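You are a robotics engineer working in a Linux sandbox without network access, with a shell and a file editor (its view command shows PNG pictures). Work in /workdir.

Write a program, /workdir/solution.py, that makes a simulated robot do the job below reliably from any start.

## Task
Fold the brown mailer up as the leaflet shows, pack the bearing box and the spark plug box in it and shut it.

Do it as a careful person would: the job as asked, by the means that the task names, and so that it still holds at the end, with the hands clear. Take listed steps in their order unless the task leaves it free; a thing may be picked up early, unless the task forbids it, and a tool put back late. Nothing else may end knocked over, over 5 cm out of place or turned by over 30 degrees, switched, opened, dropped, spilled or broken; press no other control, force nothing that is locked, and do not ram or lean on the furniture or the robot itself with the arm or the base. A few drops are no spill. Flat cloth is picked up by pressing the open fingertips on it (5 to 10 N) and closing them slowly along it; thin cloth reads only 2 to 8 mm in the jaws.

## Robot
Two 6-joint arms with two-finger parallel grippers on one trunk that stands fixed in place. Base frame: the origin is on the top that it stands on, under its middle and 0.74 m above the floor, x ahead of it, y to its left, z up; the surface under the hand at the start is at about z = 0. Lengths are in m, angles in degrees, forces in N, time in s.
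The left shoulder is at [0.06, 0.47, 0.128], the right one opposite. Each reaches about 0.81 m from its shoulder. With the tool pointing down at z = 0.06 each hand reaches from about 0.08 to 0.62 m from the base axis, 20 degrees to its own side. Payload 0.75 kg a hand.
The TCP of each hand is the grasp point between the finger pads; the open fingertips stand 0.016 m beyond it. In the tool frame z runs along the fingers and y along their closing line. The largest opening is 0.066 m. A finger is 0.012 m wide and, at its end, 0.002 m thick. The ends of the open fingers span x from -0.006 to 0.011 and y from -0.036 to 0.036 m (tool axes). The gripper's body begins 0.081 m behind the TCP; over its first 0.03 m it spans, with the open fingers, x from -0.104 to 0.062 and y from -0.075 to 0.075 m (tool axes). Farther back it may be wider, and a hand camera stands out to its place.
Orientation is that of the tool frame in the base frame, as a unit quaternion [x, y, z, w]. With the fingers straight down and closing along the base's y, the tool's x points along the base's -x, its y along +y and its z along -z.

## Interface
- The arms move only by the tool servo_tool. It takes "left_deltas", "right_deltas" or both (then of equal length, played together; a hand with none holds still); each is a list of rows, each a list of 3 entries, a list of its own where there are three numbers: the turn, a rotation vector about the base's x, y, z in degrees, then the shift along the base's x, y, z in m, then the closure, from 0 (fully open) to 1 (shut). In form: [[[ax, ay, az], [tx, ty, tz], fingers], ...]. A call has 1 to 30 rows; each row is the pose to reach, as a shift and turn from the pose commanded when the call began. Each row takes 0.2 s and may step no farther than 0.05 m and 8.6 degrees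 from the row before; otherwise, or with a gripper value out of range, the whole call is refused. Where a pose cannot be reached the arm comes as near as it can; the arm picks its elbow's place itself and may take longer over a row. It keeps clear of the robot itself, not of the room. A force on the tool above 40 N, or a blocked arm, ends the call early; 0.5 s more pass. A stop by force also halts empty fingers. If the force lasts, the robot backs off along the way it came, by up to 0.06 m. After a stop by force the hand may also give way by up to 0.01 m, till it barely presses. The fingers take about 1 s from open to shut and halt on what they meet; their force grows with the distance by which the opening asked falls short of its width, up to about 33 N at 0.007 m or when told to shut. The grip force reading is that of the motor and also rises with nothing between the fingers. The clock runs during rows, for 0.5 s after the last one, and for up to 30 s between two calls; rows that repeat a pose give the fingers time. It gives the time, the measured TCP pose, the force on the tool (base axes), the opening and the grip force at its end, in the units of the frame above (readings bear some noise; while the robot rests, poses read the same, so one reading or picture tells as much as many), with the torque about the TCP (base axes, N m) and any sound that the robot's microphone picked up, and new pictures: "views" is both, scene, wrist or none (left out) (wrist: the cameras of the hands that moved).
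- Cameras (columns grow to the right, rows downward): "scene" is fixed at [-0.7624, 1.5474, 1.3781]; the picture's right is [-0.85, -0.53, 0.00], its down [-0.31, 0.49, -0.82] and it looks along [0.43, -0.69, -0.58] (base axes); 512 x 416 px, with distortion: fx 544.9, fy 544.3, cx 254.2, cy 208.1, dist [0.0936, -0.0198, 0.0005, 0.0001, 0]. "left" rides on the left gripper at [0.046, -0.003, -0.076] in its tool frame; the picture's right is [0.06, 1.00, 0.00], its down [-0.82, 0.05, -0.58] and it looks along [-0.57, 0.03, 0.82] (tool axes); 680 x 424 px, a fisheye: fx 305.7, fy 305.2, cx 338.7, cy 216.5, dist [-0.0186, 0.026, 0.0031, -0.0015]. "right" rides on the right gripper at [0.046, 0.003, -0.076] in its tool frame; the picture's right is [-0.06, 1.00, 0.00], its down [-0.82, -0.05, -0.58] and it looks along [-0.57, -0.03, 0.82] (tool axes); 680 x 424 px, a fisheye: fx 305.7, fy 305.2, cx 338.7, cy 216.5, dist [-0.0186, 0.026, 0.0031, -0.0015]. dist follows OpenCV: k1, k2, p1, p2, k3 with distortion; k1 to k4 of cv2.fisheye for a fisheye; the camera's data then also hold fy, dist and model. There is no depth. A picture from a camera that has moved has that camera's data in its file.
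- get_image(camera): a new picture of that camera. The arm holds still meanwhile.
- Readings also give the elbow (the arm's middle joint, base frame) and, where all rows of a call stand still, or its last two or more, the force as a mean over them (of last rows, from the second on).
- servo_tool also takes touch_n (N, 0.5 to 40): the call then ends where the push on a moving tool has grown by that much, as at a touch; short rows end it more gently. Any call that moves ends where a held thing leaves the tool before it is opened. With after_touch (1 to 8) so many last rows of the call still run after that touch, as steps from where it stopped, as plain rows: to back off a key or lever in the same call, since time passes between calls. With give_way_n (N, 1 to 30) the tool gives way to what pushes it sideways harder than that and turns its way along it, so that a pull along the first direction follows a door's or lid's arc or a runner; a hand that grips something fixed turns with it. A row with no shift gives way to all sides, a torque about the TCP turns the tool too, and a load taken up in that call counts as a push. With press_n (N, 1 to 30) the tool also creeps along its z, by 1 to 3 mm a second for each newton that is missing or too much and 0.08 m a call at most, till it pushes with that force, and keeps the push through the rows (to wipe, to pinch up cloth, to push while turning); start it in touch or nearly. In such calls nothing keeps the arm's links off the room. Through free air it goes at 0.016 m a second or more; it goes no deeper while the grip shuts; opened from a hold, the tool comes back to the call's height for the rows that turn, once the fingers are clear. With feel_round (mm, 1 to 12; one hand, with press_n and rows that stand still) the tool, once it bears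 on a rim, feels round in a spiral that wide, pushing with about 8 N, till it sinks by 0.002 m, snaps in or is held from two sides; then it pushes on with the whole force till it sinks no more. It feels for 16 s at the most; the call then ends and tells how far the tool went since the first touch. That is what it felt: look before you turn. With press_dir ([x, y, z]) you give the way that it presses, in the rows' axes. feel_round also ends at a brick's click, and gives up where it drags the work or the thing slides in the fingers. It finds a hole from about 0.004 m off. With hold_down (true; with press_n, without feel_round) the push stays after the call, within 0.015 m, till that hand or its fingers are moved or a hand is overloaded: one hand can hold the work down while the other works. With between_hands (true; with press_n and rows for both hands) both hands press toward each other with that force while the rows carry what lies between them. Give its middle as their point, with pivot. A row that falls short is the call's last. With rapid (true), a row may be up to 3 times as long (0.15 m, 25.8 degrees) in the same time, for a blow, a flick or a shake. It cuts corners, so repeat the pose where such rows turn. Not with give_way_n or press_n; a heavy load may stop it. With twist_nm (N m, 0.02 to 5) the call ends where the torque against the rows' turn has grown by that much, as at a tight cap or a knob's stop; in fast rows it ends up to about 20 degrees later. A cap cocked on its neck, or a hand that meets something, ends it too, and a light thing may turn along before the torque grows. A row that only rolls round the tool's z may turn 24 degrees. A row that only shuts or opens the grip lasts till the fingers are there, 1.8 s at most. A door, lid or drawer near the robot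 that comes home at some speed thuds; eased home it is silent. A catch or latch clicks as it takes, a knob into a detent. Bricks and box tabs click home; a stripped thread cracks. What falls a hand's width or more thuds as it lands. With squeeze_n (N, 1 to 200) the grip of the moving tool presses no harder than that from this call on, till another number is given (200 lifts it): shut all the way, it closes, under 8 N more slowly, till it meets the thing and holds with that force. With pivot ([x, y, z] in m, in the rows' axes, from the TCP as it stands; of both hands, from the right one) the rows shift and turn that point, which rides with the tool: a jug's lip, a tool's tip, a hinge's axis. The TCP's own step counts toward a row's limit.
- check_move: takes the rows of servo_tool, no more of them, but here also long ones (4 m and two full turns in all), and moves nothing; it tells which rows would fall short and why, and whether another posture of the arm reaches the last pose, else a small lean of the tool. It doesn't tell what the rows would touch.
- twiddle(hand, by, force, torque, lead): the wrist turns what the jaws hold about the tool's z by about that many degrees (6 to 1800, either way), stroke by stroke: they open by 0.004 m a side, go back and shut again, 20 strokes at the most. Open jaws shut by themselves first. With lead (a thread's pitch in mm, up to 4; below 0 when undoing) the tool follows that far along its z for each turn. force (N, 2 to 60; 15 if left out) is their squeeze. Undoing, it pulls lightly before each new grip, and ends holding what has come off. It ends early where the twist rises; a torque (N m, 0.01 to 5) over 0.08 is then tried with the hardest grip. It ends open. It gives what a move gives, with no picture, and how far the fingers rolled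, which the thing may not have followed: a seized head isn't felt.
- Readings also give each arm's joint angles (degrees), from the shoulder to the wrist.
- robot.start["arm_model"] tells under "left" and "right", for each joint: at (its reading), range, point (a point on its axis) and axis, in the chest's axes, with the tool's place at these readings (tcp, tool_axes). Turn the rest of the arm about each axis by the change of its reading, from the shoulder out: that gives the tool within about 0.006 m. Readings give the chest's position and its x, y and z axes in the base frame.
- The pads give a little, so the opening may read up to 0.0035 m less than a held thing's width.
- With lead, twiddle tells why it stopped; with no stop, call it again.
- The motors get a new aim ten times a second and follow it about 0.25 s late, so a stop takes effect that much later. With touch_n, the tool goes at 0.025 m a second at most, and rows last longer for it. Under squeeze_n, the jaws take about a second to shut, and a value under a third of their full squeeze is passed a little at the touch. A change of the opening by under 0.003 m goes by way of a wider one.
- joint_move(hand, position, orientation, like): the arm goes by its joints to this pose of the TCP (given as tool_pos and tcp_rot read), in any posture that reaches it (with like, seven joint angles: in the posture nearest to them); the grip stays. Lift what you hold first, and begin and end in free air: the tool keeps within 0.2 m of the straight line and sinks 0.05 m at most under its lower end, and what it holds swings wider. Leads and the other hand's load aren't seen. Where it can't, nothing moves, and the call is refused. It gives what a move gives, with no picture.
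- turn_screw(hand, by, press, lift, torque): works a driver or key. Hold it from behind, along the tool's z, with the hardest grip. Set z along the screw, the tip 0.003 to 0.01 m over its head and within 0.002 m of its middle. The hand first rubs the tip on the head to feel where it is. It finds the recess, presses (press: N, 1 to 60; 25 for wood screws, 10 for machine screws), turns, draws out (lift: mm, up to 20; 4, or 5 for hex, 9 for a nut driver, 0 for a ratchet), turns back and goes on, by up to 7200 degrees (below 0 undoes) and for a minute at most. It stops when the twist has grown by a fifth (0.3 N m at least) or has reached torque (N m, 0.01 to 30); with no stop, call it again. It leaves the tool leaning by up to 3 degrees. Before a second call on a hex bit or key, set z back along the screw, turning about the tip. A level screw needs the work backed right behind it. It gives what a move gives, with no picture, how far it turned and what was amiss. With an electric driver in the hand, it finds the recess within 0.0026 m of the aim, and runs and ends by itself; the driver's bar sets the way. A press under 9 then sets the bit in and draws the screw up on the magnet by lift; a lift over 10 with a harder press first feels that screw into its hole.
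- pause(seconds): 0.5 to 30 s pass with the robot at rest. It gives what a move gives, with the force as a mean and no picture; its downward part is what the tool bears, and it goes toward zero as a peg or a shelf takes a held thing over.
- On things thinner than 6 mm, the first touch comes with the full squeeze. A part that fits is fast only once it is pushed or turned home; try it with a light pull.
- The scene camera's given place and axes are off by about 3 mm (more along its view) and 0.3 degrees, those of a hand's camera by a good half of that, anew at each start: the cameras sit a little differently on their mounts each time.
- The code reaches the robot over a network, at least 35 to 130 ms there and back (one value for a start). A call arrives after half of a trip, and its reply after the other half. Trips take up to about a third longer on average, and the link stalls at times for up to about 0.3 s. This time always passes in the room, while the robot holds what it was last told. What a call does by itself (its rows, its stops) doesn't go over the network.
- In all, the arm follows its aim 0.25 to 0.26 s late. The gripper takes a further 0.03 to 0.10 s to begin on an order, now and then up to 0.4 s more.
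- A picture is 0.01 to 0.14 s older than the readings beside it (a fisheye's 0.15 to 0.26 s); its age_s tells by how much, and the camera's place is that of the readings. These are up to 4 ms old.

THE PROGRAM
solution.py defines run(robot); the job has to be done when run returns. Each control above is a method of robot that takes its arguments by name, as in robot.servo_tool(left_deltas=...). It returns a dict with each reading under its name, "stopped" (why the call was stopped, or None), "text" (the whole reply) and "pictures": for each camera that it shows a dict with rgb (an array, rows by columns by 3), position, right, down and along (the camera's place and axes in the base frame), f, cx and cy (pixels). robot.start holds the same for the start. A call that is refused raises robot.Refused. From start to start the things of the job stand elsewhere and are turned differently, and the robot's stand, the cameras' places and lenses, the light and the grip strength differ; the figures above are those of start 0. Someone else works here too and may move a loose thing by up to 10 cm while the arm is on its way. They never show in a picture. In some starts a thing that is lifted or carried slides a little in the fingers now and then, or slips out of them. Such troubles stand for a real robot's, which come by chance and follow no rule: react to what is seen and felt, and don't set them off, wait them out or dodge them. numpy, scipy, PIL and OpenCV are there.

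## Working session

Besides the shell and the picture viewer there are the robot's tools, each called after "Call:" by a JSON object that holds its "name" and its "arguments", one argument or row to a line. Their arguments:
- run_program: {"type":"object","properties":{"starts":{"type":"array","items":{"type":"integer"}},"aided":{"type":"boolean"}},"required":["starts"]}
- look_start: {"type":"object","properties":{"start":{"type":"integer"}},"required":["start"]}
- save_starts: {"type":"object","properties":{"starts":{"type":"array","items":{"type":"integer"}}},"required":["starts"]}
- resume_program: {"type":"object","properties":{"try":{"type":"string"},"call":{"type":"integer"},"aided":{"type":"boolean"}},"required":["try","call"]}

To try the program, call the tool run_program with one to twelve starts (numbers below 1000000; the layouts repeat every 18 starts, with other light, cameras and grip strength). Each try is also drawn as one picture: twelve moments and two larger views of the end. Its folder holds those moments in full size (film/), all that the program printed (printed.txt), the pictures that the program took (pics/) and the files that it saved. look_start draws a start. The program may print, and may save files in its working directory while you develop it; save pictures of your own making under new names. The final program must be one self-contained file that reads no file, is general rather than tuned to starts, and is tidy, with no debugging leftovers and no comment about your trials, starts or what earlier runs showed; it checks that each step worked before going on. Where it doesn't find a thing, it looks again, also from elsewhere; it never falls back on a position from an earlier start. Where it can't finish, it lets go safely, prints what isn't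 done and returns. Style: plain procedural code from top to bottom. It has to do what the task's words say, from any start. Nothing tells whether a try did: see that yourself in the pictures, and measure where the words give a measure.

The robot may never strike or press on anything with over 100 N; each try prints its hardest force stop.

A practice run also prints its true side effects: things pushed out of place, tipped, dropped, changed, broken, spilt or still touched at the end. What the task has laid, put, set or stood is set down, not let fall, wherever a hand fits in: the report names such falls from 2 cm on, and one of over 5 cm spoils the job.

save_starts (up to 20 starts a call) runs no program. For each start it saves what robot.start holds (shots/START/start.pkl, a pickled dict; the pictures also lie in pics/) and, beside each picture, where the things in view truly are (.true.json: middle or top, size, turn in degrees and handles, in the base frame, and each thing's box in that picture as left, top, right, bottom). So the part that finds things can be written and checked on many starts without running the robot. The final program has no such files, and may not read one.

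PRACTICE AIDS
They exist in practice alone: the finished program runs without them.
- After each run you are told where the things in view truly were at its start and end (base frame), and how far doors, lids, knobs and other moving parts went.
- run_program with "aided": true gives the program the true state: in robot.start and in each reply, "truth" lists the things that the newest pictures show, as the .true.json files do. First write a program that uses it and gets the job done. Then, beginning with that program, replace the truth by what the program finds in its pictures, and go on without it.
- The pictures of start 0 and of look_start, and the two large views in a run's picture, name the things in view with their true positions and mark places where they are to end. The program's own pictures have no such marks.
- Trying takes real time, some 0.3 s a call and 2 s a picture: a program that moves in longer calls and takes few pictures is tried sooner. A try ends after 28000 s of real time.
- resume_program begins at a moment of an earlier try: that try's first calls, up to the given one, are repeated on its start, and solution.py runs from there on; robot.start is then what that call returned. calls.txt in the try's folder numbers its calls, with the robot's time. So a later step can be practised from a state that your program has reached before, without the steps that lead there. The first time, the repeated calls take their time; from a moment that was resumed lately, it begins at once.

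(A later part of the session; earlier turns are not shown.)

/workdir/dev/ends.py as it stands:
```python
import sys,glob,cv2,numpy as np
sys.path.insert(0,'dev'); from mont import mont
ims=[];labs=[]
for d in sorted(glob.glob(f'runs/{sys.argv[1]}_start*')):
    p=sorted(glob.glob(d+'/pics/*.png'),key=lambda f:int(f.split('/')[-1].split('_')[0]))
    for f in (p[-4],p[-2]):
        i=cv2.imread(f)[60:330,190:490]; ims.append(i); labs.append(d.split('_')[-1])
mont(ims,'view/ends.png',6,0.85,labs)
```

```bash
cd /workdir; head -5 runs/109_start113/calls.txt | cut -c1-250; ls runs/109_start113; for s in 113 115 116; do echo == $s; grep -n -i "pause\|stopped\|click" runs/109_start$s/calls.txt | cut -c1-130 | head -32; done
```

```text
1 5.7 s servo_tool
2 5.8 s get_image
3 6.0 s get_image
4 8.9 s servo_tool
5 9.0 s get_image
calls.txt
film
film.png
pics
printed.txt
solution.py
== 113
126:126 301.3 s pause
154:154 377.7 s pause
198:198 501.0 s pause
224:224 587.0 s pause
251:251 670.9 s pause
269:269 730.2 s pause
285:285 787.0 s pause
301:301 844.1 s pause
327:327 908.8 s pause
364:364 1006.9 s pause
== 115
94:94 225.1 s pause
125:125 322.1 s pause
151:151 408.1 s pause
176:176 489.4 s pause
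192:192 546.7 s pause
208:208 602.8 s pause
226:226 660.5 s pause
250:250 722.7 s pause
286:286 818.9 s pause
== 116
116:116 267.2 s pause
148:148 365.2 s pause
174:174 450.3 s pause
201:201 533.2 s pause
219:219 592.3 s pause
237:237 651.0 s pause
255:255 709.8 s pause
281:281 774.3 s pause
318:318 870.4 s pause
366:366 978.7 s pause
386:386 1030.8 s pause
457:457 1198.4 s pause
475:475 1249.1 s pause
495:495 1299.5 s pause
513:513 1350.0 s pause
533:533 1401.8 s pause
556:556 1458.3 s pause
```

View /workdir/runs/109_start113/film.png

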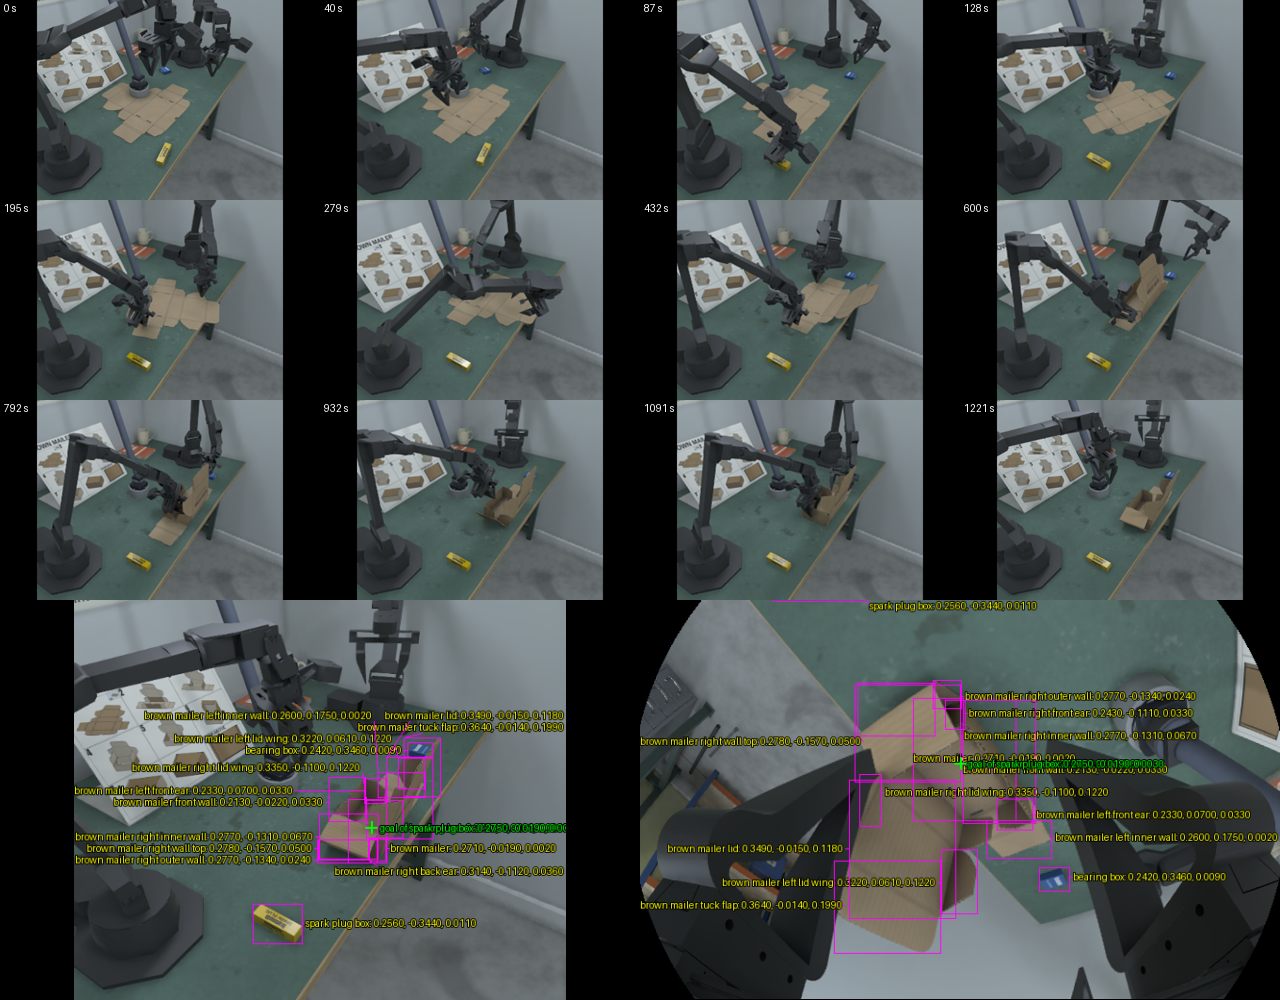

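View /workdir/runs/109_start115/film.png

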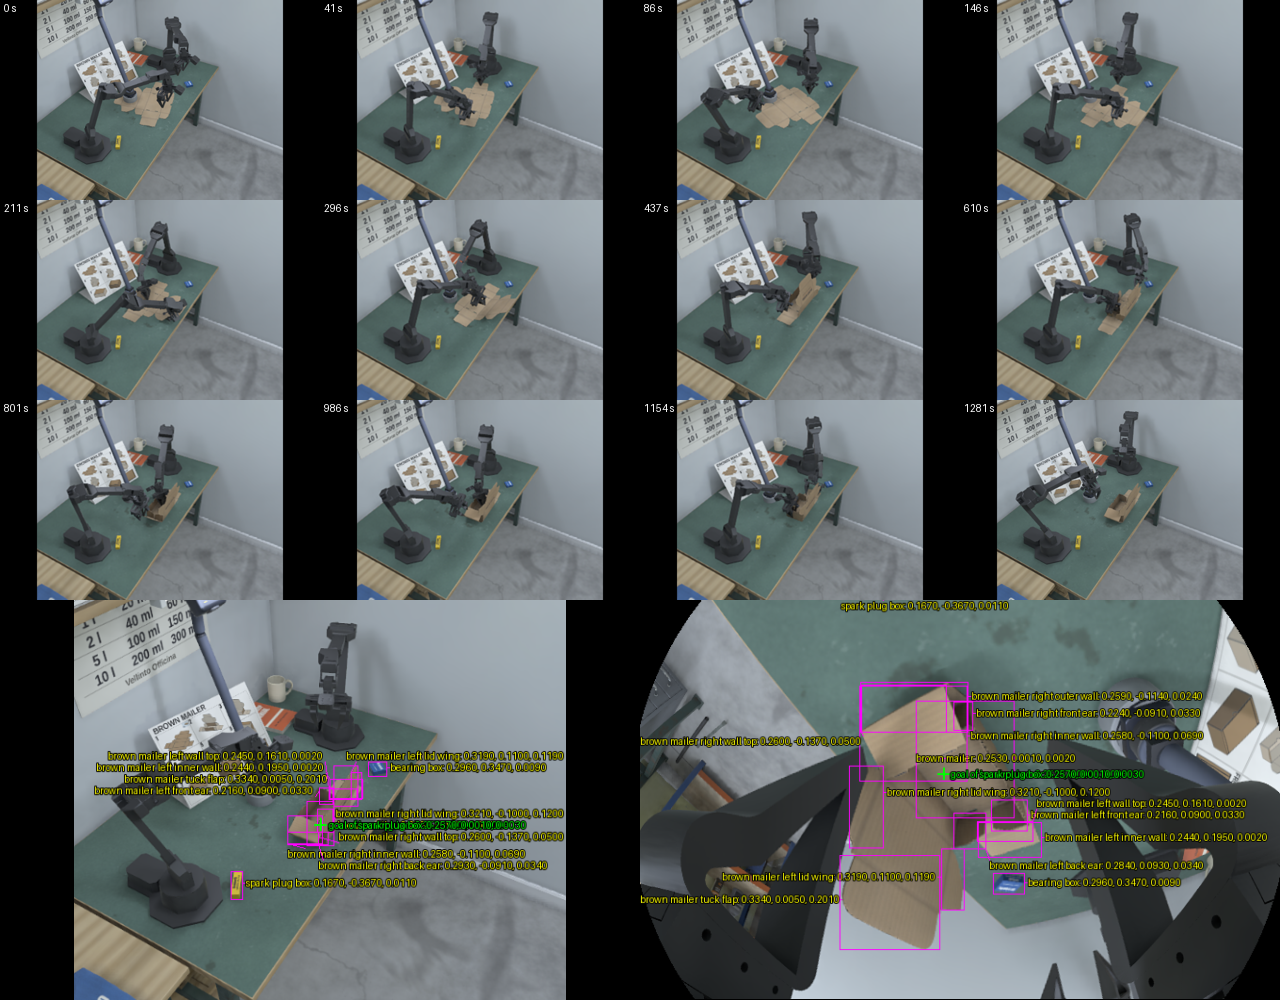

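```bash
cd /workdir; diff old/solution_092.py old/solution_101.py | cut -c1-175 | head -230; sed -n 755,785p solution.py; python3 dev/ends.py 101 && cp view/ends.png view/ends101.png; python3 dev/ends.py 109
```

```text
1067,1068c1067,1068
<     """Slacken both hands, part their fingers and draw them back out of the work."""
<     for hand in HANDS:
---
>     """Slacken each hand, part its fingers and draw it back out of the work. One that holds the work down goes last."""
>     for hand in sorted(HANDS, key=lambda hand: S[hand]["force"].any()):
1070d1069
<     for hand in HANDS:
1171,1172c1170,1171
<     """Should the mailer have been shifted, draw it back by a finished side wall."""
<     if not lies_near(goal, 0.022, 6):
---
>     """Should the mailer have been shifted, draw it back by a finished side wall, unless the tuck flap hangs in the way."""
>     if S["fast"] and S["angles"]["tuck flap"] < 25 and not lies_near(goal, 0.022, 6):
1739c1738
<             move("left", on_tuck(gap, hooked), step=0.005)
---
>             move("left", on_tuck(gap, hooked), step=0.005, carrying=True)
1756,1757c1755
<             if S["fast"]:
<                 put_back(facing_away(0.247, 0.01))
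---
>             put_back(facing_away(0.247, 0.01))
    close = np.concatenate([np.abs(edges["off"][edges["alone"] & (edges["trust"] > 0)]) < 1.2 for edges in matches])
    if (votes < 0).sum() > 0.07 * (votes > 0).sum() or close.sum() < max(50 * len(pictures), 0.8 * len(close)):
        return False
    note_place(lying_at(*guess[:3]))
    S["angles"] = dict(zip(FLAPS, guess[ANGLES]))
    return True


def follow_mailer(pictures, expected):
    guess = guess_now(pictures)
    hoped = way_to(guess, expected)
    guess = climb(pictures, guess + hoped, placing_ways(guess), (8, 3))
    if hoped.any():
        guess = best_of(pictures, guess, np.outer(np.arange(-1, 0.35, 0.1), hoped), True)
    if {"back wall", "lid"} <= expected.keys() and not S["fast"]:     # the lid may have bent instead of the wall
        bent = [way_to(guess, {"back wall": 28, "lid": lid}) for lid in (70, 85, 100, 115)]
        guess = best_of(pictures, guess, [0, *bent], True)
    return fit_mailer(pictures, guess, expected)


def recover_mailer(pictures, expected):
    """Seek the mailer all over the bench."""
    guess = guess_now(pictures)
    hoped = way_to(guess, expected)
    guess = best_of(pictures, 0, [search_widely(pictures, guess + share * hoped, np.arange(-60, 61, 30)) for share in (0, 1)])
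    guess = scan_flaps(pictures, guess, [flap for flap in expected if flap not in S["fast"]], np.arange(-96, 97, 8), 40)
    return fit_mailer(pictures, climb(pictures, guess, placing_ways(guess), (8, 3)), expected)


# ---------------------------------------------------------------- the two boxes in pictures
```

View /workdir/view/ends.png

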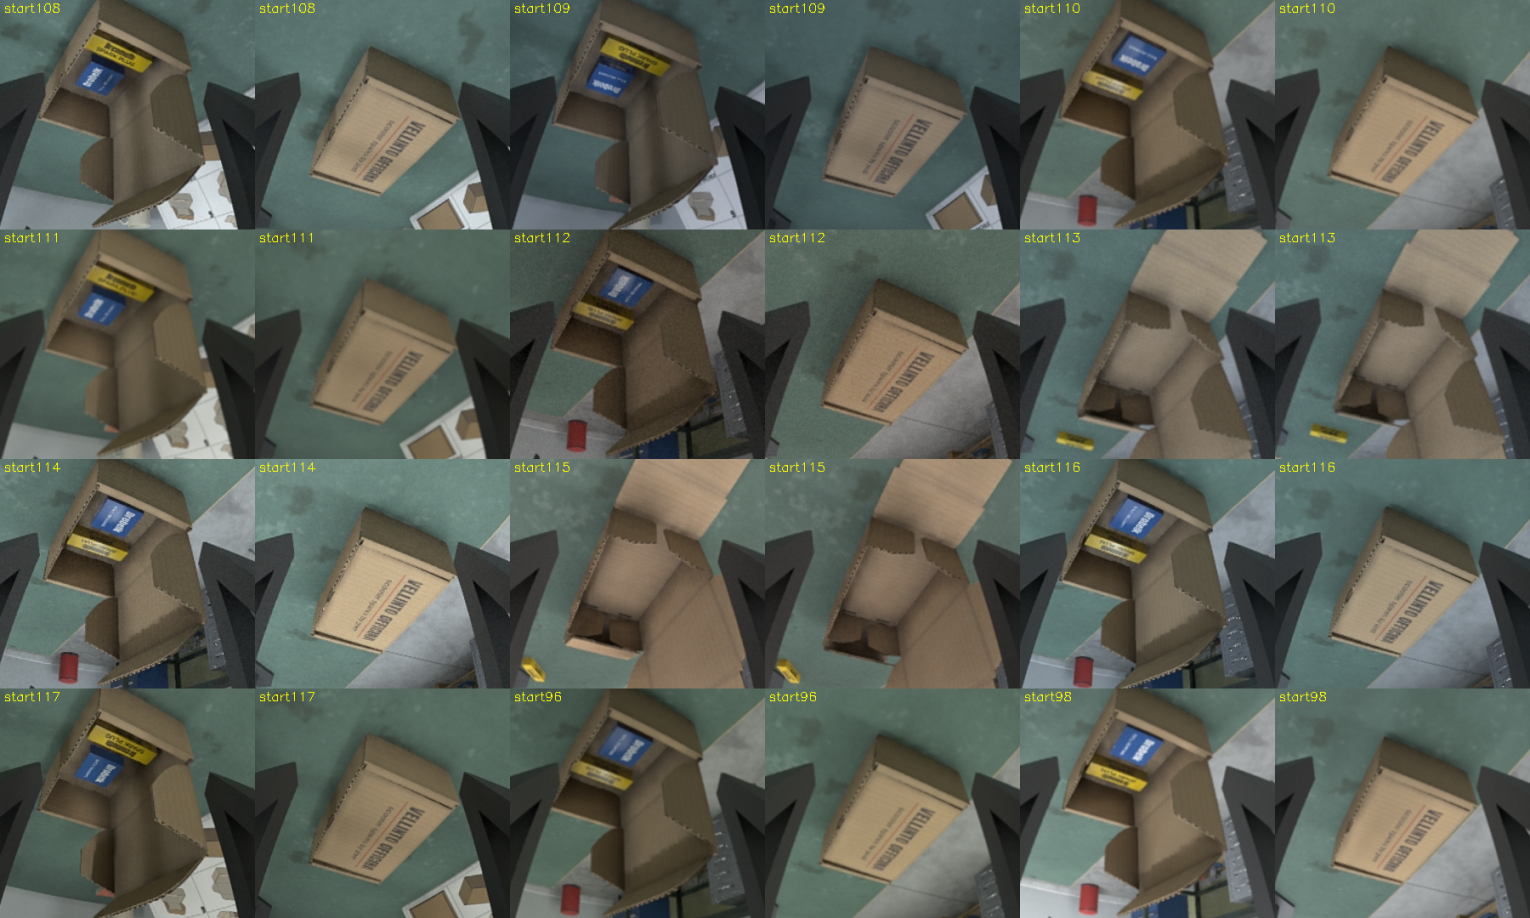

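View /workdir/view/ends101.png

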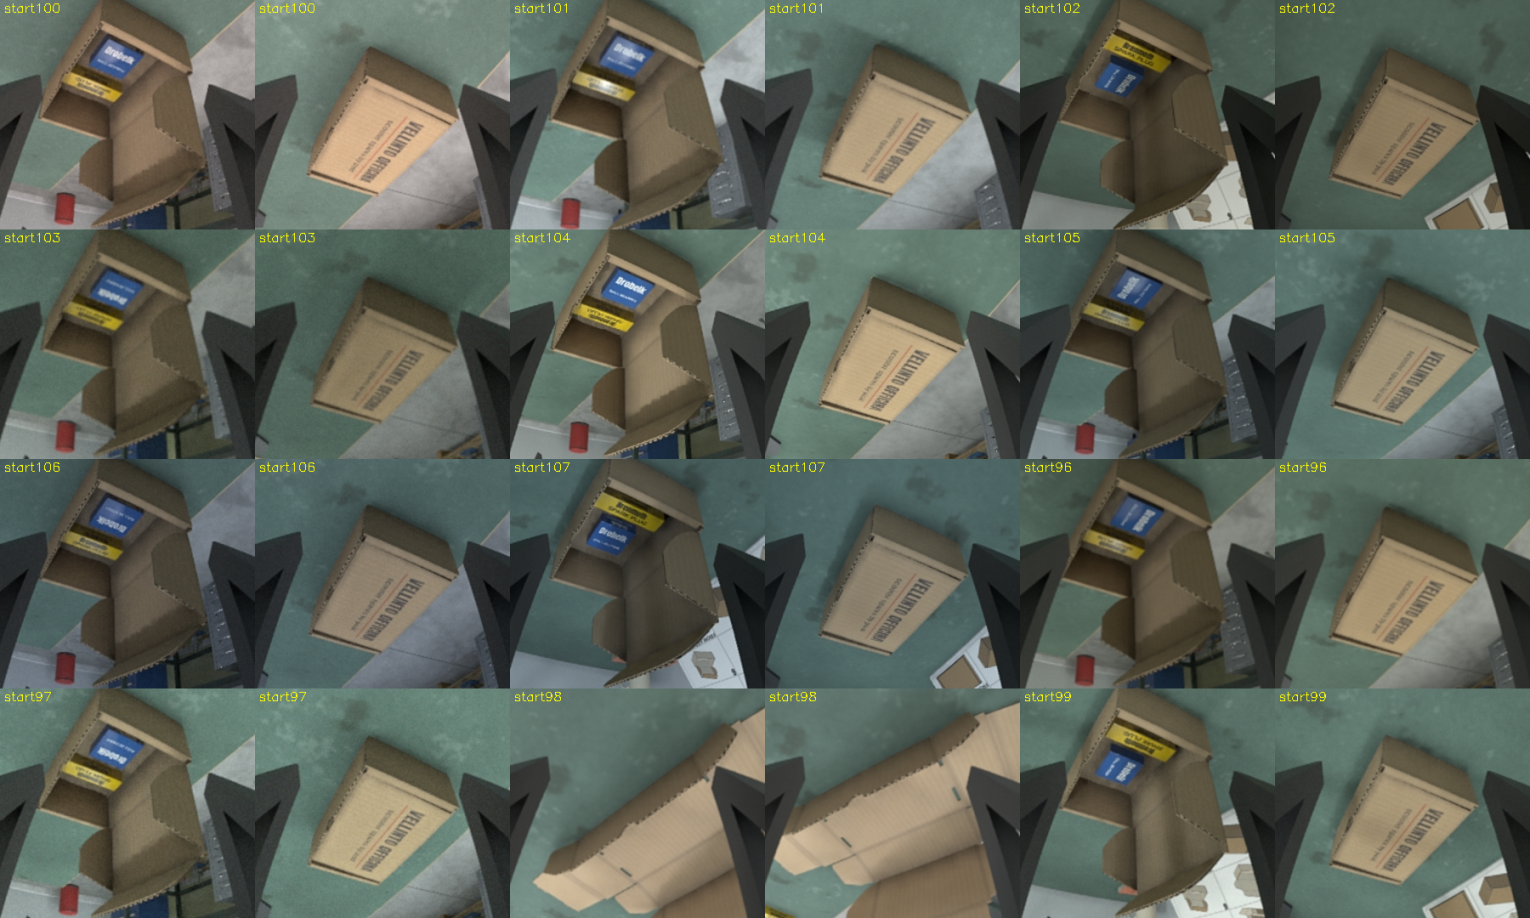

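```bash
cd /workdir; cp old/solution_101.py solution.py; python3 -m py_compile solution.py && cmp solution.py runs/101_start107/solution.py && echo "identical to the file tried in batch 101"; grep -n "open(\|pickle\|truth\|imwrite" solution.py; for d in runs/101_start*; do echo "$(basename $d): $(cut -c1-120 $d/printed.txt | tr '\n' '|')"; done
```

```text
identical to the file tried in batch 101
101_start100: The mailer is folded, packed and shut.|
101_start101: The mailer is folded, packed and shut.|
101_start102: The mailer is folded, packed and shut.|
101_start103: The mailer is folded, packed and shut.|
101_start104: The mailer is folded, packed and shut.|
101_start105: pack the spark plug box: stopped in row 10 (right hand): the held thing left the tool; the commanded pose is now the mea|The mailer is folded, packed and shut.|
101_start106: The mailer is folded, packed and shut.|
101_start107: The mailer is folded, packed and shut.|
101_start96: fold the back wall: stopped in row 3 (left hand): the force on the tool passed its limit at 40 N (the readings are from |The mailer is folded, packed and shut.|
101_start97: The mailer is folded, packed and shut.|
101_start98: fold the back wall: stopped in row 4 (left hand): the force on the tool passed its limit at 40 N (the readings are from |fold the back wall: stopped in row 8 (left hand): the force on the tool passed its limit at 40 N (the readings are from |fold the back wall: stopped in row 10 (left hand): the force on the tool passed its limit at 40 N (the readings are from|fold the back wall: the blank lies where the hands cannot move it|Stopped: could not fold the back wall. Not done: folding the mailer up, packing the bearing box, packing the spark plug |
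101_start99: The mailer is folded, packed and shut.|
```

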